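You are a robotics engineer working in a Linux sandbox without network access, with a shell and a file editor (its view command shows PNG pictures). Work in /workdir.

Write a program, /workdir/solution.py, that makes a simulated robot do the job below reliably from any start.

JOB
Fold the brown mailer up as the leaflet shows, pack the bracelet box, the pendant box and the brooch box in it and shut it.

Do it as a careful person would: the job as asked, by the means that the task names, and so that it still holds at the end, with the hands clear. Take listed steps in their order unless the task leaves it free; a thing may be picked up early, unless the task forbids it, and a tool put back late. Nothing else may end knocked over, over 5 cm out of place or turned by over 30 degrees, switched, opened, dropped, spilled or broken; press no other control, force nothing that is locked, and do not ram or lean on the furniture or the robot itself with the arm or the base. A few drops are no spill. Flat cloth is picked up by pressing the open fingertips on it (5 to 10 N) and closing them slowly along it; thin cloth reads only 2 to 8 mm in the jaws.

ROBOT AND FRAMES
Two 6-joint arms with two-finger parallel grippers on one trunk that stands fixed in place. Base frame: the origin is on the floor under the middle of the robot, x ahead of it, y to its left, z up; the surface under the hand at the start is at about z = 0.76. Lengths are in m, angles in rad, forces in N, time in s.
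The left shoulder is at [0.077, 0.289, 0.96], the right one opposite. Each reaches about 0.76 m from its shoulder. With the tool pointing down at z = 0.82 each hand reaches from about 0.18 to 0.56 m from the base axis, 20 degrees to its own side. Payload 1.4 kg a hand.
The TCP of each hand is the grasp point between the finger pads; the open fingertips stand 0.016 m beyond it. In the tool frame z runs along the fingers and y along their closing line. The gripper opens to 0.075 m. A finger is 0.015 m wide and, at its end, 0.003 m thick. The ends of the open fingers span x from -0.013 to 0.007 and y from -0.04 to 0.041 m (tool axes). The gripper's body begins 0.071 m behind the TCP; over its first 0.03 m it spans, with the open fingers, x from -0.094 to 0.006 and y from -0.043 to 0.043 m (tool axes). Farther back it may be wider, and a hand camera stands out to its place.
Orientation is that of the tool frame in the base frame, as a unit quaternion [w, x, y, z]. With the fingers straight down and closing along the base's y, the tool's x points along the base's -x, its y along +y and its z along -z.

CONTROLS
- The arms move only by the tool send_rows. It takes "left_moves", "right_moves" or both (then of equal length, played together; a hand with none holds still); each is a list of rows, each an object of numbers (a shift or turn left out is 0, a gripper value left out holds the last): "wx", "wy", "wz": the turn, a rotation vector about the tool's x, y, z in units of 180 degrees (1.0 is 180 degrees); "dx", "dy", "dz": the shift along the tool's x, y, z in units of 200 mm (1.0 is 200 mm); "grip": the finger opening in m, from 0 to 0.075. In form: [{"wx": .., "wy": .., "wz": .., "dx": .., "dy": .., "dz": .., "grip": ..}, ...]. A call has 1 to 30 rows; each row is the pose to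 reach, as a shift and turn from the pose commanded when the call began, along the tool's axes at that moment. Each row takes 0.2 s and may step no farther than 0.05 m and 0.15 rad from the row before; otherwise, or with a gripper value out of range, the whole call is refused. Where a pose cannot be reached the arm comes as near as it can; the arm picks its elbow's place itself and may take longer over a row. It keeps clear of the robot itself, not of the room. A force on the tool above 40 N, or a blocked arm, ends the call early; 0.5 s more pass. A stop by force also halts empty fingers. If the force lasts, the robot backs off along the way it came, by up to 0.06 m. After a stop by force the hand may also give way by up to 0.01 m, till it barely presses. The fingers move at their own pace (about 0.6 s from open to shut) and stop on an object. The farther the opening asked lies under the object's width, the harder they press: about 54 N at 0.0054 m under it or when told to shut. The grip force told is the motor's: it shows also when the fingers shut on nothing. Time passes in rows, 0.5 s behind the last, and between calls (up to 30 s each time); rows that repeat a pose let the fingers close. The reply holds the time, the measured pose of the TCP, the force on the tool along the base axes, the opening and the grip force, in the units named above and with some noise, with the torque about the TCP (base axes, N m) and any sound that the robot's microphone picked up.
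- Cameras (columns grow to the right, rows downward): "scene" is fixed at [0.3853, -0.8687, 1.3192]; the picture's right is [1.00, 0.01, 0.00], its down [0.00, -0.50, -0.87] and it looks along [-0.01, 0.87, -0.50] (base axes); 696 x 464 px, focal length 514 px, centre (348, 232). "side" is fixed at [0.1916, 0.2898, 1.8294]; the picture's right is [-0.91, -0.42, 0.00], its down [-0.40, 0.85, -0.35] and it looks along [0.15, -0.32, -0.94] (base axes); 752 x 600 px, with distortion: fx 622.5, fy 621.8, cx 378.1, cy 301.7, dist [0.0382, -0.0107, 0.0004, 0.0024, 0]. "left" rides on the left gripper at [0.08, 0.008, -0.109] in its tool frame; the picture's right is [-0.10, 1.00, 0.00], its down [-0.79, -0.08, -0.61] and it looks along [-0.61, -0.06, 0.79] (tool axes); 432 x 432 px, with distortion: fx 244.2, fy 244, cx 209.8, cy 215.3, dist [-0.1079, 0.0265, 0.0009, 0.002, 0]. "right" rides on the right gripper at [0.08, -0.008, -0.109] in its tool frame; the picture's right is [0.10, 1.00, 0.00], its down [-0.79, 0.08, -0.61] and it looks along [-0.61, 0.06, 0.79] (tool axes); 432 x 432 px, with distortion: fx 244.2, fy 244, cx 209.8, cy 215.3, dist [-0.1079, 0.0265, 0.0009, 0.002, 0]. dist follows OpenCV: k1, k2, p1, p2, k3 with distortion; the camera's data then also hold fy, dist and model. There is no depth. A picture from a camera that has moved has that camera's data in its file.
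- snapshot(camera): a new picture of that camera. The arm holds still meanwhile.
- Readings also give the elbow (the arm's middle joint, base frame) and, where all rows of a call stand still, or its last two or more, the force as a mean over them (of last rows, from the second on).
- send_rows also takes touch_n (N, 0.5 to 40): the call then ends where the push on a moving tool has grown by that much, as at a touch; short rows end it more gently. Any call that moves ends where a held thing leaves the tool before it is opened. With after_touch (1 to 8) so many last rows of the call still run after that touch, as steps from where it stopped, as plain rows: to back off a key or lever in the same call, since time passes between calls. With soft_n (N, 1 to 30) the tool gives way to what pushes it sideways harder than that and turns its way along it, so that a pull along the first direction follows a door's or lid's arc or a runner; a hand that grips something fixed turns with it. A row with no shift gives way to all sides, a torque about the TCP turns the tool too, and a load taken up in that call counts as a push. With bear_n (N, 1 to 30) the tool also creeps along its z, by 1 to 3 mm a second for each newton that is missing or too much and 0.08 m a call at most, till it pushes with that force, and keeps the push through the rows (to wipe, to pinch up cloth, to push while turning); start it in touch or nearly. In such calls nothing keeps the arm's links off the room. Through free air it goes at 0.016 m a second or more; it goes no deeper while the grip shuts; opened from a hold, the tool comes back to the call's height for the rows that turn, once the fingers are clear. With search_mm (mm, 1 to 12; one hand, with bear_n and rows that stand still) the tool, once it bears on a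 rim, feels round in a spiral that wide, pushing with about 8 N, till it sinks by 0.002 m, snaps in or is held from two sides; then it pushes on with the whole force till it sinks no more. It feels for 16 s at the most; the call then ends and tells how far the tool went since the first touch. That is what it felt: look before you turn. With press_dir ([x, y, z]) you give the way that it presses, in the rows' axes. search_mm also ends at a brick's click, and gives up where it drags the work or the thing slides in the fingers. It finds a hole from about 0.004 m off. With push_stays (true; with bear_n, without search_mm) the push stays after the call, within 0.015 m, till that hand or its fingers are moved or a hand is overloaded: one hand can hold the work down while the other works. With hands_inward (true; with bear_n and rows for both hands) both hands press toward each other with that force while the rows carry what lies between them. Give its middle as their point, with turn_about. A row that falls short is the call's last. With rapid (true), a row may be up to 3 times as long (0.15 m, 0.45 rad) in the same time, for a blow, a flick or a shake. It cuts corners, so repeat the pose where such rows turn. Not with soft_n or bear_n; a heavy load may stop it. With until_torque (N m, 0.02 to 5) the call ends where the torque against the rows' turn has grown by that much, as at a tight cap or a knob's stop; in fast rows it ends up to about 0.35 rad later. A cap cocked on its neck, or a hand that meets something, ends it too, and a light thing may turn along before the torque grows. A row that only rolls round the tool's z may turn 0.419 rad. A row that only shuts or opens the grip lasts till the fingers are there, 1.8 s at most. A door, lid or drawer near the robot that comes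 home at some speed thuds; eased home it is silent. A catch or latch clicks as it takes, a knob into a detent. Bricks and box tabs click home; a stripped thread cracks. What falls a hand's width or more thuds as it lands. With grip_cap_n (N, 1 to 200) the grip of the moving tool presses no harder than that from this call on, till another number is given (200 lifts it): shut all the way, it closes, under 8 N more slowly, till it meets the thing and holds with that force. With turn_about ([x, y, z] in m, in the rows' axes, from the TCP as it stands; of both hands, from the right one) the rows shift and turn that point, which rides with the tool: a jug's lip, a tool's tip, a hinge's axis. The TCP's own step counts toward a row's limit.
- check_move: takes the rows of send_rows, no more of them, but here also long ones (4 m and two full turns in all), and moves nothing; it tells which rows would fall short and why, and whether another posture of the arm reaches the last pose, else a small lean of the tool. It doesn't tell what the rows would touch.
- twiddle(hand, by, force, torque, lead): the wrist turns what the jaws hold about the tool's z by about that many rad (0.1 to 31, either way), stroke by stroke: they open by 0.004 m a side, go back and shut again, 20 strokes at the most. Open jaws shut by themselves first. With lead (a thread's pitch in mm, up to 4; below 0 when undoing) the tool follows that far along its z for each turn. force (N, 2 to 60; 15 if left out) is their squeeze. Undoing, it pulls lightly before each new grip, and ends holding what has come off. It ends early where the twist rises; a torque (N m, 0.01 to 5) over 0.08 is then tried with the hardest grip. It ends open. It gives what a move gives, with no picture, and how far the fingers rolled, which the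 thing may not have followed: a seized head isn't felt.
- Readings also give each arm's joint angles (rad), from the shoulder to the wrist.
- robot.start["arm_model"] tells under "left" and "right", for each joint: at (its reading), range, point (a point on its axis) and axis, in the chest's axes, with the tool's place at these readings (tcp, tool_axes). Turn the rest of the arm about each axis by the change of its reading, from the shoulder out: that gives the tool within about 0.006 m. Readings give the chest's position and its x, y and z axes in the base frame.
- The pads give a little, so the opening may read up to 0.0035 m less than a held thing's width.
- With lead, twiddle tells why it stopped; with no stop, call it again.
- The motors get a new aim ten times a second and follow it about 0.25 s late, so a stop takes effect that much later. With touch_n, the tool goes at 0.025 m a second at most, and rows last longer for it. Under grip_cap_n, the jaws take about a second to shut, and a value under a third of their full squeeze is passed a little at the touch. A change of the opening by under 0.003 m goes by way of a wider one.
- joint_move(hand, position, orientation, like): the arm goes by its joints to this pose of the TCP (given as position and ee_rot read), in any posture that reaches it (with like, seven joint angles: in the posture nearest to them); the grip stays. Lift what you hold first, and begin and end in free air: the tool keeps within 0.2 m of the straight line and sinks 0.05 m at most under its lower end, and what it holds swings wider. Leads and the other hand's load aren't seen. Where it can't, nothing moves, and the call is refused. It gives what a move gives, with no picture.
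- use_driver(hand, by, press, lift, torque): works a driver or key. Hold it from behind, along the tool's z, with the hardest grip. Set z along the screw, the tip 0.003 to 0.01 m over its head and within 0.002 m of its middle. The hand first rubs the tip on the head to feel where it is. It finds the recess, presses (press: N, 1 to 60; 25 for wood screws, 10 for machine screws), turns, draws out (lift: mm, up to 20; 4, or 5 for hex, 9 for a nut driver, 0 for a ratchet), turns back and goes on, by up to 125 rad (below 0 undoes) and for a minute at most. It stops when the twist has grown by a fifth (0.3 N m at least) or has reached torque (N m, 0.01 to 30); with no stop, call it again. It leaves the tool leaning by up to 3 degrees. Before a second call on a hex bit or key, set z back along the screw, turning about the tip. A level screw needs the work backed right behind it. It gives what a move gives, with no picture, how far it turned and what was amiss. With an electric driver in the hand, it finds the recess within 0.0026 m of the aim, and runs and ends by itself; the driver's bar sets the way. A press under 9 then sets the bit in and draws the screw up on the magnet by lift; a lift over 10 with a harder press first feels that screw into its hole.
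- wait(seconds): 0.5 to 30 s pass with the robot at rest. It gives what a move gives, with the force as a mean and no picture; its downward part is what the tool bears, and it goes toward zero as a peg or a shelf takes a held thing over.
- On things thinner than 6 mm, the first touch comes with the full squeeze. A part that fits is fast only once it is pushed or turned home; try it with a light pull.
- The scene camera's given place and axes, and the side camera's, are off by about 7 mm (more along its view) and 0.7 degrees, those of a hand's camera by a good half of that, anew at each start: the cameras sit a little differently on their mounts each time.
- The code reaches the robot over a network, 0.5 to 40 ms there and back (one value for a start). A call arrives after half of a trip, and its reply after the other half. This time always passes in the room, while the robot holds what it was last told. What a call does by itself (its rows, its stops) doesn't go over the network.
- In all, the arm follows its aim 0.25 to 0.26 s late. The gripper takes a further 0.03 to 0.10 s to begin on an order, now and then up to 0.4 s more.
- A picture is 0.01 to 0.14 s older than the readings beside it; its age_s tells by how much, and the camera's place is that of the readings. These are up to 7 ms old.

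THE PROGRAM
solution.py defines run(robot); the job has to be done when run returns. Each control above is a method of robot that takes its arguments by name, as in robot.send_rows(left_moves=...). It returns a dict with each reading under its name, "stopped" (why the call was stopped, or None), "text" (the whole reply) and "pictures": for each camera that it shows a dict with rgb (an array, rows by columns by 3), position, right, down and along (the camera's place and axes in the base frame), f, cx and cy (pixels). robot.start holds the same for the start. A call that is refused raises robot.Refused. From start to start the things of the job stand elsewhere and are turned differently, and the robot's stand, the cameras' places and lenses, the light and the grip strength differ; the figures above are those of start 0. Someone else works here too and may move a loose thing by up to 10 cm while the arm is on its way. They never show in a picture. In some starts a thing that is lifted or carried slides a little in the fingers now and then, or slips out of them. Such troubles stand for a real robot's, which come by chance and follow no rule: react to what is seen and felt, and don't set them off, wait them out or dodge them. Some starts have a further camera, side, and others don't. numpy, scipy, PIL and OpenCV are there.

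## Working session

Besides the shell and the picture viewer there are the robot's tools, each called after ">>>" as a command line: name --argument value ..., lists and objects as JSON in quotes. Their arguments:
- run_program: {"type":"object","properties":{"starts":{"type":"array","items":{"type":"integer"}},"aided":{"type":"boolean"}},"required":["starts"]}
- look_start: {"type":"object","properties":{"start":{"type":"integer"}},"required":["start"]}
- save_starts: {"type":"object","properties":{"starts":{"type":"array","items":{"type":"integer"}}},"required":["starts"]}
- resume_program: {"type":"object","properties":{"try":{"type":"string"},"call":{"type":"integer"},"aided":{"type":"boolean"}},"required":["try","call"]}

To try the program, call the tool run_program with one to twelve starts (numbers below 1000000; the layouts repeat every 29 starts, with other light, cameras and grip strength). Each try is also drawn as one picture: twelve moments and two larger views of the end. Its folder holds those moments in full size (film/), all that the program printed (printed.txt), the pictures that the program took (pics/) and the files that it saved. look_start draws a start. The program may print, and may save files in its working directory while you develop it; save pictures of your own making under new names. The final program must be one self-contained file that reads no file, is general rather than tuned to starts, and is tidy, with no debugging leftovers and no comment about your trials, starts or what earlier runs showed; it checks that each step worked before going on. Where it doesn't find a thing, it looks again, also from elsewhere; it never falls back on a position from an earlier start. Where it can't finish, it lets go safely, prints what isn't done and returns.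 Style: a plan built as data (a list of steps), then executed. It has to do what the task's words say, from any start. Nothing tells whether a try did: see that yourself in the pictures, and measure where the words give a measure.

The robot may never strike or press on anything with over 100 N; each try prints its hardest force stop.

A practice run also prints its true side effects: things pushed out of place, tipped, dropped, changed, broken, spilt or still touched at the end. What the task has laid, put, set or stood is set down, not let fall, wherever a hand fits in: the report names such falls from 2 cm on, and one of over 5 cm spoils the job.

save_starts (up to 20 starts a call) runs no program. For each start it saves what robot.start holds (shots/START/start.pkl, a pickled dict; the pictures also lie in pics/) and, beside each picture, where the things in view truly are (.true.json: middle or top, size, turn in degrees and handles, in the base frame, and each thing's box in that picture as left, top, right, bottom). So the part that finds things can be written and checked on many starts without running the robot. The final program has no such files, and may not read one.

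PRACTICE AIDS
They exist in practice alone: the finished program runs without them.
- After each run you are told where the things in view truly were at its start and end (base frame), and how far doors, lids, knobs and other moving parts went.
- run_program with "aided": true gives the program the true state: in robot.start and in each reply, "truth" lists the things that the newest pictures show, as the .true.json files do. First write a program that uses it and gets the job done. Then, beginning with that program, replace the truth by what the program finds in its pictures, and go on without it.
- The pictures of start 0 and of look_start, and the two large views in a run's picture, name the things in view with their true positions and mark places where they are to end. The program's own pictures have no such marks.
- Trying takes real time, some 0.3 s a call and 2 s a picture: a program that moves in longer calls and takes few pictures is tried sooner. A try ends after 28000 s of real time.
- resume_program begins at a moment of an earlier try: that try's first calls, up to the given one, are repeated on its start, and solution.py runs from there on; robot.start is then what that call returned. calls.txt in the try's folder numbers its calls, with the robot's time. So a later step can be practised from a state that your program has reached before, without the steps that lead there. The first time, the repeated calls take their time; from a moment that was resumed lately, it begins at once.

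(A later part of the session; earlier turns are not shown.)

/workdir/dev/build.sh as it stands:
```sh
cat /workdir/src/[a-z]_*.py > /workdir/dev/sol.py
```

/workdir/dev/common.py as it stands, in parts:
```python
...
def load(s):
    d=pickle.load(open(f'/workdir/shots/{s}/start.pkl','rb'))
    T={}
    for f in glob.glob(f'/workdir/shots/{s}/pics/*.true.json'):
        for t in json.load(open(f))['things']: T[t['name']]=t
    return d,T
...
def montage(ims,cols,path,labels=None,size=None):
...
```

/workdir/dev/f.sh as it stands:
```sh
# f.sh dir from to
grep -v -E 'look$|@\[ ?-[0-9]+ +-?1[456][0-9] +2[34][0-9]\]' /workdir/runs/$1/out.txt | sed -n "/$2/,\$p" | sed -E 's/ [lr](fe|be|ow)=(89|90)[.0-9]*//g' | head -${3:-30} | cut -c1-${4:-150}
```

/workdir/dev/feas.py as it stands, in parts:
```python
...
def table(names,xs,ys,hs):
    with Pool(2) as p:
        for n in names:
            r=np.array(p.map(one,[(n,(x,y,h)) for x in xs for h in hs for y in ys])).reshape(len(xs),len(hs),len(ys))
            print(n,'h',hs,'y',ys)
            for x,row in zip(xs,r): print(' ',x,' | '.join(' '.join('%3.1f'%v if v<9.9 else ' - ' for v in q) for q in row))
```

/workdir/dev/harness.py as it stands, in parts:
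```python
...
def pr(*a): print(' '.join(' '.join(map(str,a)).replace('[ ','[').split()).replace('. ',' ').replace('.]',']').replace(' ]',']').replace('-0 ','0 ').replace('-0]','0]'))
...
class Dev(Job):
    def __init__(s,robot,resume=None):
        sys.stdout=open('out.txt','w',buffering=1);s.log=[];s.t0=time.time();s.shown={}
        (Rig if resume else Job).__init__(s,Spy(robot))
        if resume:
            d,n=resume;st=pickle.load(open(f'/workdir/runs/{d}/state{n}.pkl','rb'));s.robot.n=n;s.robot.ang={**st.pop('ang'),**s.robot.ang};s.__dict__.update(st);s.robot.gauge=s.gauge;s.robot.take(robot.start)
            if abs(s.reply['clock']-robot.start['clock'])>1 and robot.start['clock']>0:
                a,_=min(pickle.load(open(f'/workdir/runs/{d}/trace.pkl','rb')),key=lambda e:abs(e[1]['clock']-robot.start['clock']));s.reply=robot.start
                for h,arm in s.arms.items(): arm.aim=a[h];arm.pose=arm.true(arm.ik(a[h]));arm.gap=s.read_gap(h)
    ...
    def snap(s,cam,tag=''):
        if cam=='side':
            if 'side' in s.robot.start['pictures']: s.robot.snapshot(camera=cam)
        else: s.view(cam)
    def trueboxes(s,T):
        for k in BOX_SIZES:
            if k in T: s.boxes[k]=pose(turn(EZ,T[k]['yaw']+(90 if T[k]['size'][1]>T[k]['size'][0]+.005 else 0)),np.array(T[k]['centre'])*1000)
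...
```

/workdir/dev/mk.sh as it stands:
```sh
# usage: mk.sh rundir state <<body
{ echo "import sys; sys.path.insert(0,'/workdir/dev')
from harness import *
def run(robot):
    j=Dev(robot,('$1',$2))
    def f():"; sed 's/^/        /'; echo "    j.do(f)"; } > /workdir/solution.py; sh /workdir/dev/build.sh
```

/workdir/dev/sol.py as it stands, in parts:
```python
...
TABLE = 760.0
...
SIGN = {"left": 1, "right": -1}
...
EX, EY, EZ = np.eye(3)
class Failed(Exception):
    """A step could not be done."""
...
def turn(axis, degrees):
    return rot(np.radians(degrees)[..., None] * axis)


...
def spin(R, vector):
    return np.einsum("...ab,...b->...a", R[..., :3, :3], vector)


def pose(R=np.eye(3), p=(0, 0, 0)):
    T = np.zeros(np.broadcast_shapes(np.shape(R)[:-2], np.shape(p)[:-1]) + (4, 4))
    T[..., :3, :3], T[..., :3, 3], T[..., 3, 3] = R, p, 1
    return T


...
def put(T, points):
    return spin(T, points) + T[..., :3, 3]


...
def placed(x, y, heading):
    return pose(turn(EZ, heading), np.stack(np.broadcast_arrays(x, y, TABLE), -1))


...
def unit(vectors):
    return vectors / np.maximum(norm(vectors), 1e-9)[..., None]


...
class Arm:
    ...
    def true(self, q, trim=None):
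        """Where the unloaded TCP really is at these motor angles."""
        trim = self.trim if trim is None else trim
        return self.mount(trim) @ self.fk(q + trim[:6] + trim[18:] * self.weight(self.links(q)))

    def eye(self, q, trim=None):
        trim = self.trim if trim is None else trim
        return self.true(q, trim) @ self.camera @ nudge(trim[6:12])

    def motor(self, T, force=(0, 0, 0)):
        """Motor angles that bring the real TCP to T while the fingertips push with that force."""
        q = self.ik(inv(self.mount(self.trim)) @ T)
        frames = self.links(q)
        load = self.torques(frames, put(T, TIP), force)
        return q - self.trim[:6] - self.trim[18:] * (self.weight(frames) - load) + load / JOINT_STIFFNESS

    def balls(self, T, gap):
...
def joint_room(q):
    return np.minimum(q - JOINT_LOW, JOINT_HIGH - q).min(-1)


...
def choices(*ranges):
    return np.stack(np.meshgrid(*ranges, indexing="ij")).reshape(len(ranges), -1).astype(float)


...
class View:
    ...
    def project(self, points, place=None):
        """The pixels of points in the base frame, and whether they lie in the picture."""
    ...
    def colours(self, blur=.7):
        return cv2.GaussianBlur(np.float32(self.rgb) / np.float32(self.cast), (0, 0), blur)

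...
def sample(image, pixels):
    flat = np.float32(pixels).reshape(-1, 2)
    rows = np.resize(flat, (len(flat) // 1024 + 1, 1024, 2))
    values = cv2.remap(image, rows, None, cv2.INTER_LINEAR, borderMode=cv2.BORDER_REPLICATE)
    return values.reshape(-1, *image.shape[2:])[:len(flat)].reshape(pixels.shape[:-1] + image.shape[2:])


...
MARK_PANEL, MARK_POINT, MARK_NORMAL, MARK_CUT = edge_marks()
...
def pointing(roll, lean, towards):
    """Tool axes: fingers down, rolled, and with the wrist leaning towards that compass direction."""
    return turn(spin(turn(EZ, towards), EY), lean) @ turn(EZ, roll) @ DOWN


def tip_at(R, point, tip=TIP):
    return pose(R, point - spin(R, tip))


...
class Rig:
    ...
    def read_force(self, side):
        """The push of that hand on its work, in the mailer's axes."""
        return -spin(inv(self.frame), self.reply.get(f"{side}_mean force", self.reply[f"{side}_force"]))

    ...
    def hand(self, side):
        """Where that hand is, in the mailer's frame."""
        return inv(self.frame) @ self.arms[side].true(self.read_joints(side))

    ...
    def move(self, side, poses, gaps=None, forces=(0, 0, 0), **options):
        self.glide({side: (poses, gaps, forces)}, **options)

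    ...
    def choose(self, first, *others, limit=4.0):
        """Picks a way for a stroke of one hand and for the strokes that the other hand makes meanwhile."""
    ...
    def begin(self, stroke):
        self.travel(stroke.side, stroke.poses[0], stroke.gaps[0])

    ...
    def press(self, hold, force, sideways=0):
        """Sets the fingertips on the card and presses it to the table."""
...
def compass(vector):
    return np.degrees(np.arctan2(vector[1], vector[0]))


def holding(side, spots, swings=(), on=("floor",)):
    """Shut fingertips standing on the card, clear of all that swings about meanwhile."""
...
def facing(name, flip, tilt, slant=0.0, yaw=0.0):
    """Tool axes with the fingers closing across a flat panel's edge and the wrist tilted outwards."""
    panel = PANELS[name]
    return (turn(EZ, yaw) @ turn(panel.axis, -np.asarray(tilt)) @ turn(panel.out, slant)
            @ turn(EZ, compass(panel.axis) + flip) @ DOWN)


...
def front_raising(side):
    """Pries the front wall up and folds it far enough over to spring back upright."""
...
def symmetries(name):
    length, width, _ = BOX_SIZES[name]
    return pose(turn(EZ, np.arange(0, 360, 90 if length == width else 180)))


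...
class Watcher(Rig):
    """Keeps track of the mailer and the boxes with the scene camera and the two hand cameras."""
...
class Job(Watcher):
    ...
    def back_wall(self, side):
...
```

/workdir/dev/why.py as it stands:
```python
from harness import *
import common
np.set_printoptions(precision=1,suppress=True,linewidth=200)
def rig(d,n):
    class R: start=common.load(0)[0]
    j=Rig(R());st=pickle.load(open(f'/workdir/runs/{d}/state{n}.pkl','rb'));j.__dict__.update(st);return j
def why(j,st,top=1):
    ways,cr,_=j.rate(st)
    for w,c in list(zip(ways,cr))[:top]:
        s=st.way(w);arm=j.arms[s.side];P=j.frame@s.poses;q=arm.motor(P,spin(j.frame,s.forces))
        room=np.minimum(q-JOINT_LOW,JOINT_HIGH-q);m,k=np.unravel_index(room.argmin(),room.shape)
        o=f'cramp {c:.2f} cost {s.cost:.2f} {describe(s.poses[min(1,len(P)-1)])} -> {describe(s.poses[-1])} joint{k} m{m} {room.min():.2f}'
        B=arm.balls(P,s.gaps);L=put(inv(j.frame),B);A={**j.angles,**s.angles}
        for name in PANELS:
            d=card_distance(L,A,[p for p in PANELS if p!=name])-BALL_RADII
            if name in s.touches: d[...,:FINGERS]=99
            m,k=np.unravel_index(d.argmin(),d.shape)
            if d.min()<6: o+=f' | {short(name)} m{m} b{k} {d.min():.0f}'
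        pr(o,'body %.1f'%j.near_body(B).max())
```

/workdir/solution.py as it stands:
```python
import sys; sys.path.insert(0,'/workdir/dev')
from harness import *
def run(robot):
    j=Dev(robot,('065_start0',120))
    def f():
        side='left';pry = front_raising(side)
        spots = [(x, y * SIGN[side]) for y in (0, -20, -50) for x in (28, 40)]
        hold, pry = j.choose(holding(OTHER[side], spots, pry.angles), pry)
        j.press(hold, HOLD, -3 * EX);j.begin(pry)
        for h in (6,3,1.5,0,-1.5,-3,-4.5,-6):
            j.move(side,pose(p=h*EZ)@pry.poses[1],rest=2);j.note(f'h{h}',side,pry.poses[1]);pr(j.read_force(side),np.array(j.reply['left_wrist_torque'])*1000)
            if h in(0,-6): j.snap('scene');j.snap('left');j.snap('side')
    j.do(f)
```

```bash
cd /workdir; cat runs/066*/out.txt | cut -c1-150; ls runs/066*/pics/*.png
```

```text
  plan 0.02 0.99 r r90 l28 t-100 @[ 28 -50   4] | l r89 l12 t121 @[-118   35    3]
131 h6 l tip[-119 34 10] F[0 0 -1] lag[-0.8 -0.6 7.2] bw=80.1 lbe=-19.1 rbe=-19.1 llw=1.8
[-0.1 0.2 -0.6] [10 -30 0]
132 h3 l tip[-119 35 6] F[0 0 0] lag[-0.9 -0.3 3.4]
[0.4 -0.1 -0.3] [-30 10 20]
133 h1.5 l tip[-120 35 5] F[1 -1 -5] lag[-1.2 -0.4 1.9]
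[1.2 -1.3 -5] [50 150 -10]
134 h0 l tip[-120 34 4] F[ 1 -3 -10] lag[-1.4 -0.6 1.6]
[ 1 -2.9 -10.4] [150 260 -30]
137 h-1.5 l tip[-120 34 4] F[ 1 -4 -14] lag[-1.7 -0.7 1.2]
[ 0.8 -4.3 -14.4] [180 410 -130]
138 h-3 l tip[-120 34 3] F[ 1 -7 -19] lag[-1.9 -0.6 0.8]
[ 0.9 -6.5 -19.3] [210 520 -190]
139 h-4.5 l tip[-121 34 3] F[ 2 -9 -28] lag[-2.4 -0.8 0.4]
[ 2.3 -9.3 -28.3] [340 770 -280]
140 h-6 l tip[-122 34 2] F[ 1 -10 -29] lag[-3.1 -0.6 -0.9]
[ 0.9 -10.1 -29.2] [400 820 -270]
end clock 242 real 52 cpu 2
runs/066_start0/pics/150_scene.png
runs/066_start0/pics/167_scene.png
runs/066_start0/pics/168_left.png
runs/066_start0/pics/173_scene.png
runs/066_start0/pics/174_left.png
```

```bash
cd /workdir/dev; python3 - <<'E'
from common import *
d='/workdir/runs/066_start0/pics/'
a=cv2.imread(d+'168_left.png')[:,:,::-1];b=cv2.imread(d+'167_scene.png')[:,:,::-1]
import json;c=json.load(open(d+'167_scene.json'));print({k:c[k] for k in('position','along')})
p=np.array([.3,.18,.78])-c['position'];u=int(c['cx']+c['f']*np.dot(p,c['right'])/np.dot(p,c['along']));v=int(c['cy']+c['f']*np.dot(p,c['down'])/np.dot(p,c['along']))
montage([a[60:300,90:330],b[v-45:v+45,u-45:u+45]],2,'a.png',['l','s'],(450,450))
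E
```

```text
{'position': [0.3853, -0.8687, 1.3192], 'along': [-0.0086, 0.8679, -0.4967]}
```

View /workdir/tmp/a.png

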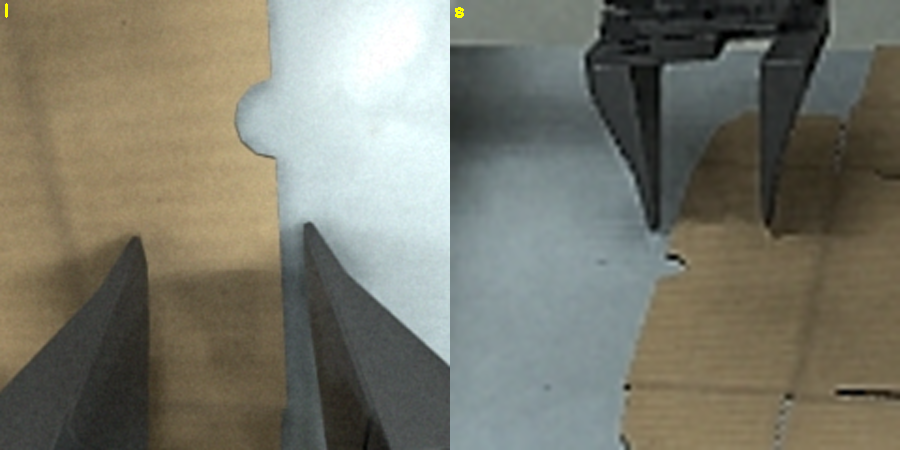

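```bash
cd /workdir/dev; cat > /tmp/t.py <<'E'
import sys;sys.path.insert(0,'/workdir/dev')
from why import *
import glob
def show(d,n,t0,t1):
    j=rig(d,n);print(d)
    for a,r in pickle.load(open(f'/workdir/runs/{d}/trace.pkl','rb')):
        if t0<r['clock']<t1:
            j.reply=r;H=j.hand('left')
            if H[2,3]>40: continue
            f=[put(H,TIP+s*25*EY) for s in(-1,1)];f.sort(key=lambda p:p[2]);A=inv(j.frame)@j.arms['left'].true(j.arms['left'].ik(a['left']))
            pr(round(r['clock'],1),f[0],f[1][2].round(1),'F',j.read_force('left'),'M',spin(inv(j.frame),np.array(r['left_wrist_torque'])*1000).round(),'aim',put(A,TIP)-put(H,TIP))
show('065_start0',120,213,250);show('065_start14',175,316,355)
E
python3 /tmp/t.py
```

```text
065_start0
233.0 [-144.1 34.5 6.3] 11.6 F [0.1 -0.2 -0.5] M [-8 -21 10] aim [0.6 0.5 -0.4]
234.2 [-144.6 34.4 1.7] 6.7 F [0.4 -1.8 -7.9] M [114 209 -50] aim [1.1 0.6 -1.6]
236.3 [-135.2 35.8 1.8] 7.4 F [5.5 -1 -4] M [57 175 -10] aim [21.7 0.9 3.4]
240.2 [-140.8 35.6 8.7] 13.9 F [-1.2 0.4 0.2] M [21 -18 -20] aim [0.3 -0.7 0.9]
243.6 [-134.2 37 2.1] 7.8 F [6.5 -2.7 -3.1] M [56 185 -70] aim [34.9 -0.5 7.2]
065_start14
338.0 [-143.5 34.5 6.1] 11.4 F [0.2 0.1 -0.8] M [-10 0 30] aim [0 0.6 -0.2]
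339.1 [-144.3 34.4 0.2] 5.4 F [0.2 0 -0.8] M [-61 39 20] aim [0.8 0.6 -0.2]
340.3 [-144.2 34.2 -1.2] 3.9 F [2 -1.4 -4.1] M [11 -70 60] aim [0.7 0.9 -0.3]
342.4 [-135.1 35.4 -1.5] 4.1 F [4.6 -0.8 -2] M [-20 0 0] aim [20.8 0.2 4]
346.3 [-141.4 35.5 6.3] 11.6 F [-0.8 0.8 0.3] M [0 0 20] aim [0.9 -0.5 0.4]
349.7 [-134 36.3 -1.3] 4.4 F [6.7 -1 -3.1] M [11 -40 -60] aim [33.7 -1.5 7.8]
```

```bash
cd /workdir; sh dev/mk.sh 065_start0 120 <<'E'
side='left';pry = front_raising(side)
spots = [(x, y * SIGN[side]) for y in (0, -20, -50) for x in (28, 40)]
hold, pry = j.choose(holding(OTHER[side], spots, pry.angles), pry)
j.press(hold, HOLD, -3 * EX);j.begin(pry)
for tilt,slant,x,gap in ((6,10,-144,50),(11,10,-144,50),(6,10,-200,50),(6,0,-144,50),(11,0,-144,50),(6,0,-200,50)):
    R=[r for r in (facing('front wall',f,tilt,s*slant) for f in (0,180) for s in(1,-1))];R=max(R,key=lambda r:np.trace(r.T@pry.poses[1][:3,:3]))
    fin=TIP+np.sign(R[:,1]@-EX)*gap/2*EY;T=tip_at(R,np.array([x,35,0.]),fin)
    j.move(side,pose(p=12*EZ)@T,gap);o=[]
    for h in (4,2,1,0,-1,-2):
        j.move(side,pose(p=h*EZ)@T,rest=2);o.append(f'{put(j.hand(side),fin)[2]:.1f}:{j.read_force(side)[2]:.0f}')
    pr(tilt,slant,x,*o,j.reply['left_joint angles'][3]);j.move(side,pose(p=12*EZ)@T)
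E
```

```text
(no output)
```

>>> resume_program --try "065_start0" --call 120 --aided true

```text
start 0: the program ran to its end; ended at 283 s after 56 calls; force stops 0; side effects: sample mailer is still touched; picture: runs/067_start0/film.png
truly, at the start (base frame, m): brown mailer middle [0.397, 0.096, 0.761], turned -93.0 degrees; bracelet box middle [0.285, -0.262, 0.769], turned -148.0 degrees; brown mailer inside top [0.401, 0.095, 0.763], turned -93.0 degrees; pendant box middle [0.448, -0.231, 0.769], turned 4.0 degrees; brooch box middle [0.523, -0.143, 0.769], turned -72.0 degrees; brown mailer front wall middle [0.295, 0.1, 0.761], turned to 0.0 degrees (shut 90.0, open 0.0); brown mailer left front ear middle [0.303, 0.235, 0.761], turned to -0.0 degrees (shut 90.0, open 0.0); brown mailer right front ear middle [0.29, -0.034, 0.761], turned to -0.0 degrees (shut 90.0, open 0.0); brown mailer left outer wall middle [0.404, 0.239, 0.761], turned to 0.0 degrees (shut 90.0, open 0.0); brown mailer right outer wall middle [0.39, -0.048, 0.761], turned to 0.0 degrees (shut 90.0, open 0.0); brown mailer right inner wall middle [0.386, -0.125, 0.761], turned to 0.0 degrees (shut 90.0, open 0.0); brown mailer back wall middle [0.499, 0.091, 0.761], turned to -0.0 degrees (shut 90.0, open 0.0); brown mailer left wall top middle [0.406, 0.278, 0.761], turned to 0.0 degrees (shut 90.0, open 0.0); brown mailer right wall top middle [0.388, -0.087, 0.761], turned to 0.0 degrees (shut 90.0, open 0.0); brown mailer left back ear middle [0.504, 0.226, 0.761], turned to 0.0 degrees (shut 90.0, open 0.0); brown mailer right back ear middle [0.491, -0.044, 0.761], turned to 0.0 degrees (shut 90.0, open 0.0)
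truly, at the end (base frame, m): brown mailer middle [0.427, 0.139, 0.761], turned -95.0 degrees; bracelet box middle [0.285, -0.262, 0.769], turned -148.0 degrees; brown mailer inside top [0.431, 0.139, 0.763], turned -95.0 degrees; pendant box middle [0.448, -0.231, 0.769], turned 4.0 degrees; brooch box middle [0.565, -0.222, 0.769], turned -130.0 degrees; brown mailer back wall middle [0.499, 0.134, 0.797], turned to 80.1 degrees (shut 90.0, open 0.0); brown mailer front wall middle [0.325, 0.147, 0.762], turned to 0.2 degrees (shut 90.0, open 0.0); brown mailer right outer wall middle [0.415, -0.004, 0.761], turned to 0.0 degrees (shut 90.0, open 0.0); brown mailer right back ear middle [0.498, 0.0, 0.793], turned to -19.1 degrees (shut 90.0, open 0.0); brown mailer left front ear middle [0.337, 0.282, 0.762], turned to 0.0 degrees (shut 90.0, open 0.0); brown mailer right wall top middle [0.412, -0.043, 0.762], turned to 0.4 degrees (shut 90.0, open 0.0); brown mailer lid middle [0.516, 0.132, 0.896], turned to 0.5 degrees (shut 90.0, open 0.0); brown mailer right lid wing middle [0.506, 0.009, 0.896], turned to 0.1 degrees (shut 90.0, open 0.0); brown mailer right front ear middle [0.316, 0.013, 0.762], turned to 0.1 degrees (shut 90.0, open 0.0); brown mailer right inner wall middle [0.409, -0.081, 0.762], turned to -0.0 degrees (shut 90.0, open 0.0); brown mailer left back ear middle [0.519, 0.266, 0.794], turned to -19.1 degrees (shut 90.0, open 0.0)
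truly, parts that move: brown mailer front wall turns from 90 (shut) to 0 (open) degrees: 0 at the start, 0 to 0.2 on the way, 0.2 at the end; brown mailer left front ear turns from 90 (shut) to 0 (open) degrees: -0 at the start, -0 to -0 on the way, 0 at the end; brown mailer right front ear turns from 90 (shut) to 0 (open) degrees: -0 at the start, -0 to 0.1 on the way, 0.1 at the end; brown mailer left outer wall turns from 90 (shut) to 0 (open) degrees: 0 at the start, 0 to 0 on the way, 0 at the end; brown mailer right outer wall turns from 90 (shut) to 0 (open) degrees: 0 at the start, 0 to 0 on the way, 0 at the end; brown mailer right inner wall turns from 90 (shut) to 0 (open) degrees: 0 at the start, 0 to 0 on the way, -0 at the end; brown mailer back wall turns from 90 (shut) to 0 (open) degrees: -0 at the start, -0 to 80.1 on the way, 80.1 at the end; brown mailer left wall top turns from 90 (shut) to 0 (open) degrees: 0 at the start, 0 to 0.6 on the way, 0.6 at the end
```

```bash
cd /workdir; cat runs/067*/out.txt | cut -c1-150
```

```text
  plan 0.02 0.99 r r90 l28 t-100 @[ 28 -50   4] | l r89 l12 t121 @[-118   35    3]
6 10 -144 3.9:0 2.2:-1 1.9:-4 1.6:-9 1.5:-11 1.3:-14 2.539
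11 10 -144 4.5:0 2.1:-5 1.9:-8 1.7:-13 1.4:-20 1.1:-25 2.627
6 10 -200 3.5:0 2.1:-5 1.9:-8 1.5:-19 1.1:-28 -0.4:-31 2.761
6 0 -144 3.3:0 1.1:-1 0.4:0 0.1:-3 -0.3:-10 -0.6:-11 2.506
11 0 -144 4.2:0 1.7:0 1.4:0 0.4:-4 0.0:-11 -0.5:-19 2.594
6 0 -200 3.5:0 1.0:-1 0.3:-3 0.1:-8 -0.0:-19 -0.7:-26 2.719
end clock 283 real 132 cpu 2
```

```bash
cd /workdir/dev; cat common.py | head -30; for f in ../runs/*/out.txt; do grep -q misses $f && echo -n "$(dirname $f | cut -d/ -f3) "; done
```

```text
import pickle, json, glob, numpy as np, cv2
def load(s):
    d=pickle.load(open(f'/workdir/shots/{s}/start.pkl','rb'))
    T={}
    for f in glob.glob(f'/workdir/shots/{s}/pics/*.true.json'):
        for t in json.load(open(f))['things']: T[t['name']]=t
    return d,T
def true_pose(T):
    """mailer x,y,heading from all listed parts"""
    c=np.array(T['brown mailer']['centre'][:2]); th=np.radians(T['brown mailer']['yaw']+90)
    return c[0],c[1],th
def proj(p,X):
    R=np.array([p['right'],p['down'],p['along']]); Y=(X-np.array(p['position']))@R.T
    x=Y[...,0]/Y[...,2]; y=Y[...,1]/Y[...,2]
    k=p.get('dist',np.zeros(5)); r=x*x+y*y; a=1+k[0]*r+k[1]*r*r+k[4]*r**3
    xd=x*a+2*k[2]*x*y+k[3]*(r+2*x*x); yd=y*a+k[2]*(r+2*y*y)+2*k[3]*x*y
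    return np.stack([p['f']*xd+p['cx'],p.get('fy',p['f'])*yd+p['cy']],-1)
def loadpic(path):
    p=json.load(open(path.replace('.png','.json')))
    p={k:(np.array(v) if isinstance(v,list) else v) for k,v in p.items()}
    p['rgb']=cv2.imread(path)[:,:,::-1].copy(); return p
def montage(ims,cols,path,labels=None,size=None):
    out=[]
    for i,a in enumerate(ims):
        a=np.ascontiguousarray(a)
        if size: a=cv2.resize(a,size,interpolation=cv2.INTER_AREA if size[0]<a.shape[1] else cv2.INTER_CUBIC)
        else: a=a.copy()
        if labels: cv2.putText(a,str(labels[i]),(4,16),0,0.55,(255,255,0),2)
        out.append(a)
    H=max(a.shape[0] for a in out);W=max(a.shape[1] for a in out)
033_start0 033_start10 033_start11 033_start12 033_start14 033_start16 033_start18 033_start24 033_start27 033_start28 033_start5 033_start7 
```

```bash
cd /workdir/dev; cat > edge.py <<'E'
from harness import *
from common import *
def survey_views(n):
    L=pickle.load(open(f'/workdir/runs/033_start{n}/log.pkl','rb'));c=[c for c in (pickle.load(open(f,'rb')) for f in glob.glob('cal/*.pkl')) if c['number']==n][0]
    class R: start=load(n)[0]
    w=Watcher(R());V=[]
    for h in SIGN: w.arms[h].trim=c[h]
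    for e in L:
        v=e['view']
        v.pose=c['scene'] if v.camera=='scene' else w.arms[v.camera].eye(v.joints);v.cast=w.casts[v.camera];V.append(v)
    return V,c['place']
if __name__=='__main__':
    G=choices(np.arange(420,60,-3),np.arange(600,-400,-3),[TABLE]).T;ims=[];N=[0,5,7,10,11,12,14,16,18,24,27,28]
    for n in N:
        V,p=survey_views(n);S=0;C=0
        for v in V:
            px,ins=v.project(G);ins&=sample(v.open,px)>0;S=S+sample(v.colours(),px)*ins[:,None];C=C+ins[:,None]
        ims.append(np.uint8(np.clip(S/np.maximum(C,1),0,255)).reshape(120,-1,3))
    montage(ims,3,'a.png',N)
E
python3 edge.py
```

```text
(no output)
```

View /workdir/tmp/a.png

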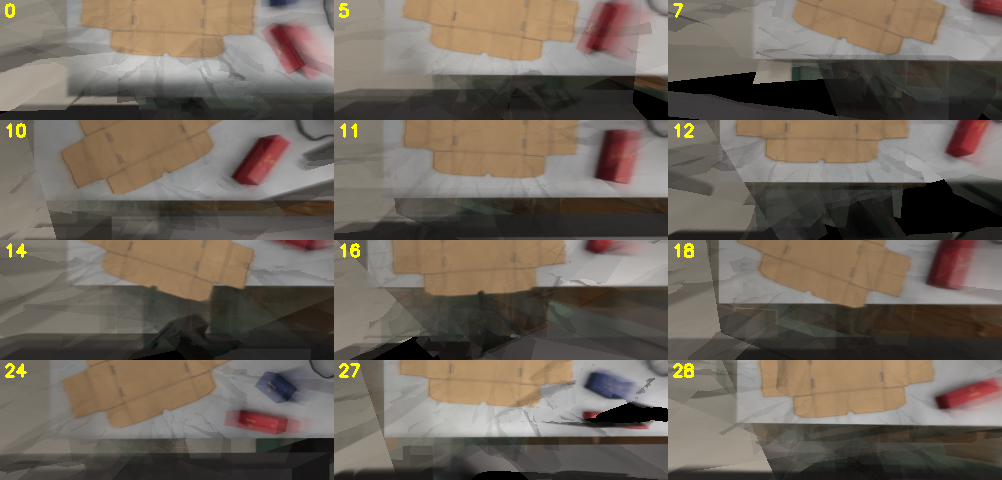

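```bash
cd /workdir; sh dev/mk.sh 065_start5 63 <<'E'
def note(tag,*a):
    if tag=='m9':
        for c in ('side','scene','right','left'): j.snap(c);Dev.note(j,tag,*a)
        raise Failed('x')
j.note=note;j.back_wall('left')
E
ls runs/065_start5/*.pkl
```

```text
runs/065_start5/log.pkl
runs/065_start5/state120.pkl
runs/065_start5/state151.pkl
runs/065_start5/state180.pkl
runs/065_start5/state30.pkl
runs/065_start5/state63.pkl
runs/065_start5/state7.pkl
runs/065_start5/state92.pkl
runs/065_start5/trace.pkl
```

>>> resume_program --try "065_start5" --call 63 --aided true

```text
start 5: the program ran to its end; ended at 125 s after 15 calls; force stops 0; side effects: sample mailer is still touched; sample mailer left dust is still touched; picture: runs/068_start5/film.png
truly, at the start (base frame, m): brown mailer middle [0.383, 0.129, 0.761], turned -98.0 degrees; bracelet box middle [0.332, -0.202, 0.769], turned 156.0 degrees; brown mailer inside top [0.387, 0.128, 0.763], turned -98.0 degrees; pendant box middle [0.534, -0.173, 0.769], turned -10.0 degrees; brooch box middle [0.64, -0.115, 0.769], turned -15.0 degrees; brown mailer right front ear middle [0.264, 0.009, 0.761], turned to -0.0 degrees (shut 90.0, open 0.0); brown mailer front wall middle [0.282, 0.143, 0.761], turned to 0.0 degrees (shut 90.0, open 0.0); brown mailer right outer wall middle [0.363, -0.014, 0.761], turned to 0.0 degrees (shut 90.0, open 0.0); brown mailer right wall top middle [0.357, -0.052, 0.761], turned to 0.0 degrees (shut 90.0, open 0.0); brown mailer right inner wall middle [0.352, -0.09, 0.761], turned to 0.0 degrees (shut 90.0, open 0.0); brown mailer left front ear middle [0.302, 0.277, 0.761], turned to -0.0 degrees (shut 90.0, open 0.0); brown mailer right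 back ear middle [0.464, -0.019, 0.761], turned to 0.0 degrees (shut 90.0, open 0.0); brown mailer back wall middle [0.484, 0.115, 0.761], turned to -0.0 degrees (shut 90.0, open 0.0); brown mailer left outer wall middle [0.403, 0.272, 0.761], turned to 0.0 degrees (shut 90.0, open 0.0); brown mailer left wall top middle [0.408, 0.31, 0.761], turned to 0.0 degrees (shut 90.0, open 0.0); brown mailer left back ear middle [0.501, 0.249, 0.761], turned to 0.0 degrees (shut 90.0, open 0.0)
truly, at the end (base frame, m): brown mailer middle [0.359, 0.134, 0.761], turned -65.0 degrees; bracelet box middle [0.332, -0.202, 0.769], turned 156.0 degrees; brown mailer inside top [0.363, 0.136, 0.763], turned -65.0 degrees; pendant box middle [0.534, -0.173, 0.769], turned -10.0 degrees; brooch box middle [0.64, -0.115, 0.769], turned -15.0 degrees; brown mailer left lid wing middle [0.36, 0.271, 0.891], turned to 5.5 degrees (shut 90.0, open 0.0); brown mailer front wall middle [0.266, 0.092, 0.762], turned to 0.7 degrees (shut 90.0, open 0.0); brown mailer left back ear middle [0.37, 0.288, 0.795], turned to 0.1 degrees (shut 90.0, open 0.0); brown mailer back wall middle [0.427, 0.166, 0.796], turned to 75.7 degrees (shut 90.0, open 0.0); brown mailer right front ear middle [0.324, -0.031, 0.762], turned to 0.0 degrees (shut 90.0, open 0.0); brown mailer right outer wall middle [0.419, 0.003, 0.762], turned to 0.0 degrees (shut 90.0, open 0.0); brown mailer lid middle [0.414, 0.16, 0.891], turned to 35.0 degrees (shut 90.0, open 0.0); brown mailer left front ear middle [0.211, 0.215, 0.762], turned to 0.0 degrees (shut 90.0, open 0.0); brown mailer left outer wall middle [0.299, 0.265, 0.762], turned to 0.0 degrees (shut 90.0, open 0.0); brown mailer left wall top middle [0.282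, 0.3, 0.762], turned to 0.3 degrees (shut 90.0, open 0.0); brown mailer left inner wall middle [0.266, 0.335, 0.762], turned to -0.0 degrees (shut 90.0, open 0.0)
truly, parts that move: brown mailer right front ear turns from 90 (shut) to 0 (open) degrees: -0 at the start, -0 to 0.1 on the way, 0 at the end; brown mailer front wall turns from 90 (shut) to 0 (open) degrees: 0 at the start, 0 to 0.7 on the way, 0.7 at the end; brown mailer right outer wall turns from 90 (shut) to 0 (open) degrees: 0 at the start, -0.1 to 0 on the way, 0 at the end; brown mailer right wall top turns from 90 (shut) to 0 (open) degrees: 0 at the start, 0 to 0.5 on the way, 0.4 at the end; brown mailer right inner wall turns from 90 (shut) to 0 (open) degrees: 0 at the start, 0 to 0 on the way, -0 at the end; brown mailer left front ear turns from 90 (shut) to 0 (open) degrees: -0 at the start, -0 to 0.1 on the way, 0 at the end; brown mailer right back ear turns from 90 (shut) to 0 (open) degrees: 0 at the start, 0 to 0.1 on the way, 0.1 at the end; brown mailer back wall turns from 90 (shut) to 0 (open) degrees: -0 at the start, -0.1 to 75.7 on the way, 75.7 at the end
```

```bash
cd /workdir/dev; cat ../runs/068*/out.txt | cut -c1-150; python3 - <<'E'
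from common import *
fs=sorted(glob.glob('/workdir/runs/068*/pics/*.png'))[-4:]
montage([cv2.imread(f)[:,:,::-1] for f in fs],2,'a.png',[f[-12:] for f in fs],(560,440))
E
```

```text
  plan 0.05 2.23 r r-90 l28 t-160 @[-38   0   4] | l r-1 l61 t90 @[210 146  31]
75 m9 l tip[52 138 122] F[-4 -8 -18] gap 2.5 lag[46.2 3.6 16.4] bw=75.7 llw=5.5 l=35.0 off[2.3 -0.4 -1.1]
76 m9 l tip[52 138 122] F[-4 -8 -18] gap 2.5 lag[46.2 3.6 16.4] off[2.3 -0.4 -1.1]
77 m9 l tip[52 138 122] F[-4 -8 -18] gap 2.5 lag[46.2 3.6 16.4] off[2.3 -0.4 -1.1]
78 m9 l tip[52 138 122] F[-4 -8 -18] gap 2.5 lag[46.2 3.6 16.4] off[2.3 -0.4 -1.1]
FAILED 78 x ['back_wall', 'note']
end clock 125 real 56 cpu 2
```

View /workdir/tmp/a.png

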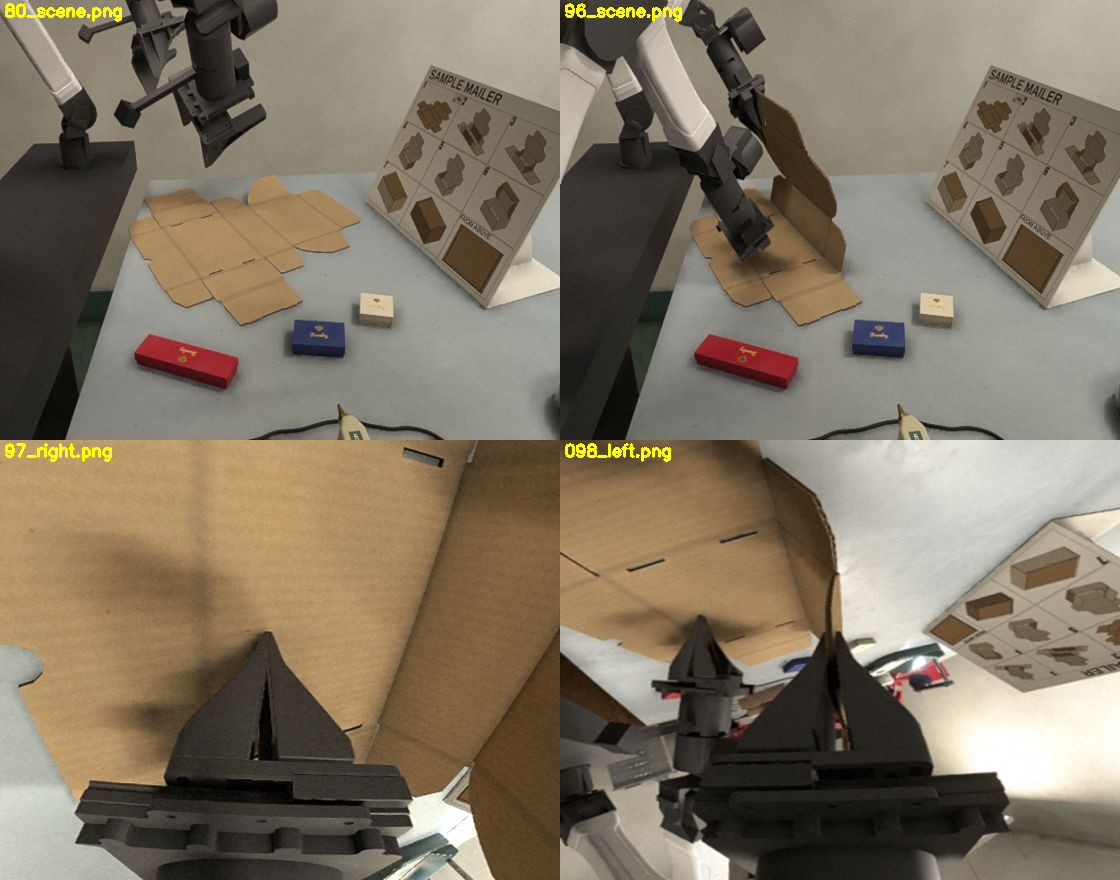

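```bash
cd /workdir; sh dev/f.sh 065_start14 '## fold the left ears' 90 140 | grep -v -E 'plan 0.[0-3]|nick|^[0-9]+ off'
```

```text
206 ## fold the left ears in
217 top l tip[45 64 15] F[1 0 -1] lag[0.3 -1.2 0.3] lbe=155.4
222 top l tip[-45 66 9] F[-1 -1 0] lag[-2.9 0.5 -1.8] fw=89.5 lfe=157.7
== 231 t436 [420 139 -3] fw=90 lfe=91
231 ## fold the right ears in
240 top r tip[47 -67 16] F[1 1 0] lag[1.7 -1.2 1.3] rbe=155.6 l=0.9
245 top r tip[-45 -65 11] F[-1 0 0] lag[-2.2 0 -0.5] rfe=156.8
254 look l=0.4
== 254 t487 [419 138 -3] rfe=91
254 ## raise the left side
269 pry l tip[-10 213 69] F[1 0 0] lag[-3.7 -9.9 3] low=17.8 lwt=7.8 liw=7.0
271 top l tip[-7 31 80] F[0 -1 -2] lag[-0.8 -1.8 2.1] lwt=71.9 lbe=96.3 liw=28.2
279 look bw=81.4 low=28.8 lwt=39.4 liw=12.7
== 279 t537 [419 139 -3] low=29 lwt=39 liw=13
279 ## roll the left side in
291 m11 l tip[0 89 14] F[0 0 -2] lag[2.4 0.5 1.4] bw=84.4 low=88.8 lwt=89.6 liw=62.0
292 mNone l tip[0 104 10] F[0 -1 0] lag[2 -0.8 1.5] lwt=70.5 liw=109.6
293 grip l tip[0 104 9] F[-1 0 -4] gap 8.4
297 slid l tip[-4 104 10] F[1 -1 -4] gap 9.2 lwt=77.5 liw=102.8
302 slid l tip[-4 105 9] F[-1 -1 -5] gap 9.2 lwt=79.0 l=-0.4 liw=101.3
   TEXT 305 heard: click, click
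306 seat l tip[-7 103 70] F[ 1 0 -23] lwt=88.8 liw=91.6
314 look lwt=87.8
== 314 t601 [419 138 -3] bw=85 lwt=88 liw=92
314 ## raise the right side
  plan 1.08 1.78 l r-0 l28 t140 @[ 0 30  4] | r r-1 l12 t-149 @[  -6 -236    3]
328 pry r tip[ -7 -216 70] F[-1 1 2] lag[-0.9 6.9 3.9] riw=6.9 rwt=7.7 row=16.9
330 top r tip[-6 -29 82] F[0 0 -2] lag[0.5 3.7 4.2] riw=10.5 rwt=85.3
338 look riw=-0.3 rwt=38.7 row=38.1
== 338 t649 [419 138 -2] row=38 rwt=39
338 ## roll the right side in
345 m11 r tip[-1 -87 20] F[1 2 -3] lag[1.4 0.9 3] riw=50.4 rwt=94.5 bw=85.4
346 mNone r tip[ -1 -104 14] F[0 1 -8] lag[1.5 1.2 5.6] riw=108.8 rwt=69.4
347 grip r tip[ -1 -105 13] F[2 2 -7] gap 8.6 riw=110.5 fw=87.0
   TEXT 351 heard: click, click
351 slid r tip[ -3 -106 9] F[-1 0 -5] gap 9.5 riw=98.4 rwt=81.9
355 seat r tip[ -3 -104 70] F[ 1 0 -21] riw=88.8 rwt=91.6
363 look rwt=90.6 bw=84.4
== 363 t698 [419 137 -2] fw=87 rwt=91 riw=89
366 grip l tip[-21 104 42] F[0 0 0] gap 8.8 lag[-1.6 -0.9 -0.4] bw=85.2 l=-1.2 liw=92.9 off[0.3 -2 0.2]
367 slid l tip[-23 79 42] F[0 -1 0] gap 8.8 lag[-0.6 -0.4 0.2] off[ 3 -26 2.4]
374 look bw=84.5 lwt=86.4 l=0.2
== 374 t712 [422 111 0]
374 ## pack the bracelet box
spot brac True [1 1] 0
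376 moved [-1.3 1.7] 0 bw=85.2 l=-1.2
379 grip r tip[ 8 -381 5] F[0 0 0] gap 40.5 lag[-1 0 0.8]
380 STOP stopped in row 6 (right hand): the held thing left the tool; the comma [0.2, -0.1, 0.0] [-2.5, -0.4, 0.1]
Trouble while trying to pack the bracelet box: an arm was stopped: stopped in row 6 (right hand): the held thing left the tool; the commande
385 look bw=84.5 l=0.2
== 385 t727 [422 111 0]
385 ## pack the bracelet box
spot brac True [0 1] 0
387 moved [-0.4 1.5] 0 bw=85.2 l=-1.2
390 grip r tip[ 9 -380 5] F[0 0 0] gap 40.5 lag[-0.2 -0.3 0.7]
394 grip down r tip[36 -1 11] F[2 1 0] gap 40.5 lag[-0.3 -1.4 0.3]
401 look l=0.4
== 401 t758 [423 111 1]
401 ## pack the pendant box
403 pulled r tip[ 77 -347 18] F[-3 -1 -6] lag[-1.1 0.1 -2.8] l=-0.5
spot pend True [0 0] 0
411 look l=0.4
== 411 t775 [423 111 1]
411 ## pack the pendant box
  plan 2.44 2.97 r r81 l32 t-99 @[  87 -350    4]
spot pend True [1 0] 1
413 moved [0.8 0.1] 1 l=-0.5
416 grip r tip[ 87 -350 4] F[0 0 0] gap 52.1 lag[0.2 -0.8 0.3]
420 grip down r tip[-23 12 13] F[1 0 -2] gap 52.1 lag[0 -0.3 3.3]
427 look l=0.4
== 427 t804 [421 110 0]
427 ## pack the brooch box
429 pulled r tip[196 -260 2] F[-2 -1 -2] lag[-12.8 -4.9 -18.6] l=-0.5
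```

```bash
cd /workdir; sh dev/f.sh 065_start14 '## pack the brooch' 14 140; grep -E 'pulled' runs/065_start14/out.txt | tail -3
```

```text
427 ## pack the brooch box
  plan 0.00 0.87 r r-45 l56 t170 @[ 312 -218   22]
429 pulled r tip[196 -260 2] F[-2 -1 -2] lag[-12.8 -4.9 -18.6] l=-0.5
  plan 0.00 0.00 r r-0 l25 t-180 @[ 134 -256  152]
spot broo True [-2 -1] 0
437 look l=0.4
== 437 t825 [421 110 0]
437 ## pack the brooch box
  plan 0.00 0.87 r r-45 l56 t-160 @[ 314 -221   22]
439 pulled r tip[199 -264 1] F[-1 -1 -2] lag[-12.1 -5.4 -19.4] l=-0.5
  plan 0.00 0.00 r r-0 l25 t-180 @[ 136 -260  152]
spot broo True [0 -1] 1
447 look l=0.4
== 447 t845 [421 110 0]
489 pulled r tip[199 -263 1] F[-4 -1 -2] lag[-11.1 -5.6 -19.3] l=-0.5
499 pulled r tip[201 -263 2] F[-3 -2 -2] lag[-11.8 -5.4 -18.8] l=-0.5
509 pulled r tip[197 -261 1] F[-2 -1 -1] lag[-12.2 -4.7 -19.1] l=-0.5
```

```bash
cd /workdir/dev; grep -B1 pulled ../runs/065_start14/out.txt | head -1; cat > /tmp/w.py <<'E'
import sys;sys.path.insert(0,'/workdir/dev')
from why import *
j=rig('065_start14',427);a=j.arms['right']
for n,name in ((14,'brooch box'),(2,'brooch box'),(2,'pendant box')):
    j.boxes={};Dev.trueboxes(j,common.load(n)[1]);B=j.boxes[name];print(n,name,B[:2,3],round(compass(B[:,0])))
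    for sl,h,al in ((45,4,5),(45,4,17),(50,6,10),(50,6,17),(54,9,17)):
        T=B@symmetries(name)@tip_at(pointing(0,sl,180),(h-9.5)*EZ-al*EX);r=joint_room(a.motor(T));k=r.argmax();b=a.balls(T[k],70)
        print('  ',sl,h,al,r[k].round(2),(b[FINGER_ENDS:,2]-BALL_RADII[FINGER_ENDS:]).min().round()-760,end=';')
    print()
    u=unit((B[:3,3]-a.base)*(1,1,0))
    for le in (40,50,56,62,68): print('   hook',le,max(joint_room(a.motor(tip_at(pointing(r,le,compass(-u)),B[:3,3]+u*42+3*EZ))).round(2) for r in(-60,-45,60,75)),end=';')
    print()
E
python3 /tmp/w.py
```

```text
  plan 0.00 0.11 r r-45 l20 t-170 @[ 182 -311   22]
14 brooch box [ 736. -108.] 119
   45 4 5 -0.83 23.0;   45 4 17 -0.83 23.0;   50 6 10 -0.54 11.0;   50 6 17 -0.01 11.0;   54 9 17 0.22 3.0;
   hook 40 -0.84;   hook 50 -0.84;   hook 56 -0.84;   hook 62 -0.15;   hook 68 0.08;
2 brooch box [714. -74.] 179
   45 4 5 -0.83 23.0;   45 4 17 -0.83 23.0;   50 6 10 -0.08 11.0;   50 6 17 0.07 11.0;   54 9 17 0.27 3.0;
   hook 40 -0.84;   hook 50 -0.84;   hook 56 -0.24;   hook 62 0.13;   hook 68 0.26;
2 pendant box [ 664. -203.] -51
   45 4 5 -0.84 23.0;   45 4 17 -0.84 23.0;   50 6 10 -0.84 11.0;   50 6 17 -0.84 11.0;   54 9 17 -0.14 3.0;
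   hook 40 0.32;   hook 50 0.65;   hook 56 0.78;   hook 62 0.87;   hook 68 0.89;
```

```bash
cd /workdir; cat > dev/ed.py <<'E'
def ed(name,*pairs):
    import glob
    p=glob.glob(f'/workdir/src/{name}_*.py')[0] if len(name)==1 else name;s=open(p).read()
    for a,b in zip(pairs[::2],pairs[1::2]):
        if '…' in a:
            h,t=a.split('…');assert s.count(h)==1,(s.count(h),h);i=s.index(h);k=s.index(t,i+len(h)) if t else len(s);s=s[:i]+b+s[k:]
        else: assert s.count(a)==1,(s.count(a),a);s=s.replace(a,b)
    open(p,'w').write(s)
E
cd dev; python3 - <<'E'
from ed import ed
ed('c','def find_fingertip(view','''def find_table_edges(views, place):
    """The table's edges in front of and to the left of the flat blank: rows (a, b, c) with ax + by > c on the table."""
    grid = choices(range(80, 760, 4), range(-400, 760, 4), [TABLE]).T
    total, count = 0, 2
    for view in views:
        pixels, inside = view.project(grid)
        light = np.log(sample(view.colours(1).min(2), pixels) + 30)
        light = np.where(inside & (sample(view.open, pixels) > 0), light, np.nan).reshape(170, -1)
        slopes = np.clip(np.stack(np.gradient(light), -1).reshape(-1, 2), -.2, .2)
        total, count = total + np.nan_to_num(slopes), count + np.isfinite(slopes)
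    slopes, blank = total / count, put(placed(*place), MARK_POINT)[:, :2]

    def best_line(bearing):
        normal = spin(turn(EZ, bearing), EX)[:2]
        offsets = (blank @ normal).min() + np.arange(-260, 70, 2)
        rise = np.convolve(np.histogram(grid[:, :2] @ normal, offsets, weights=slopes @ normal)[0], np.hanning(9), "same")
        return rise.max(), bearing, (*normal, offsets[rise.argmax()] + 1)

    front = max(best_line(bearing) for bearing in range(-60, 61))
    return np.array([line if rise > 3 else (1, 0, 0) for rise, _, line in (front, best_line(front[1] - 90))])


def find_fingertip(view''')
E
sh build.sh; cat > /tmp/e.py <<'E'
import sys;sys.path.insert(0,'/workdir/dev')
from edge import *
import inspect
src=inspect.getsource(find_table_edges).replace('    return np.array([line','    print(round(front[0],1),round(best_line(front[1]-90)[0],1),end=" ")\n    return np.array([line');exec(src)
for n in [0,5,7,10,11,12,14,16,18,24,27,28]:
    V,p=survey_views(n);t=time.time();e=find_table_edges(V,p);pr('|',n,compass(e[0]).round(),e[:,2].round(),round(time.time()-t,1))
E
python3 /tmp/e.py
```

```text
19.5 4.8 | 0 3.0 [127 -373] 0.7
42.3 7.8 | 5 0.0 [197 -450] 0.7
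37.3 8.2 | 7 -1.0 [243 -353] 0.7
40.3 12.6 | 10 0.0 [181 -500] 0.7
46.2 12.2 | 11 0.0 [189 -454] 0.7
41.3 14.8 | 12 0.0 [233 -445] 0.7
36.2 9.1 | 14 0.0 [283 -398] 0.7
30.6 12.0 | 16 0.0 [280 -502] 0.7
47.2 17.5 | 18 0.0 [228 -450] 0.7
31.5 8.1 | 24 0.0 [186 -452] 0.7
47.4 20.7 | 27 0.0 [190 -453] 0.7
54.1 16.8 | 28 -1.0 [226 -402] 0.7
```

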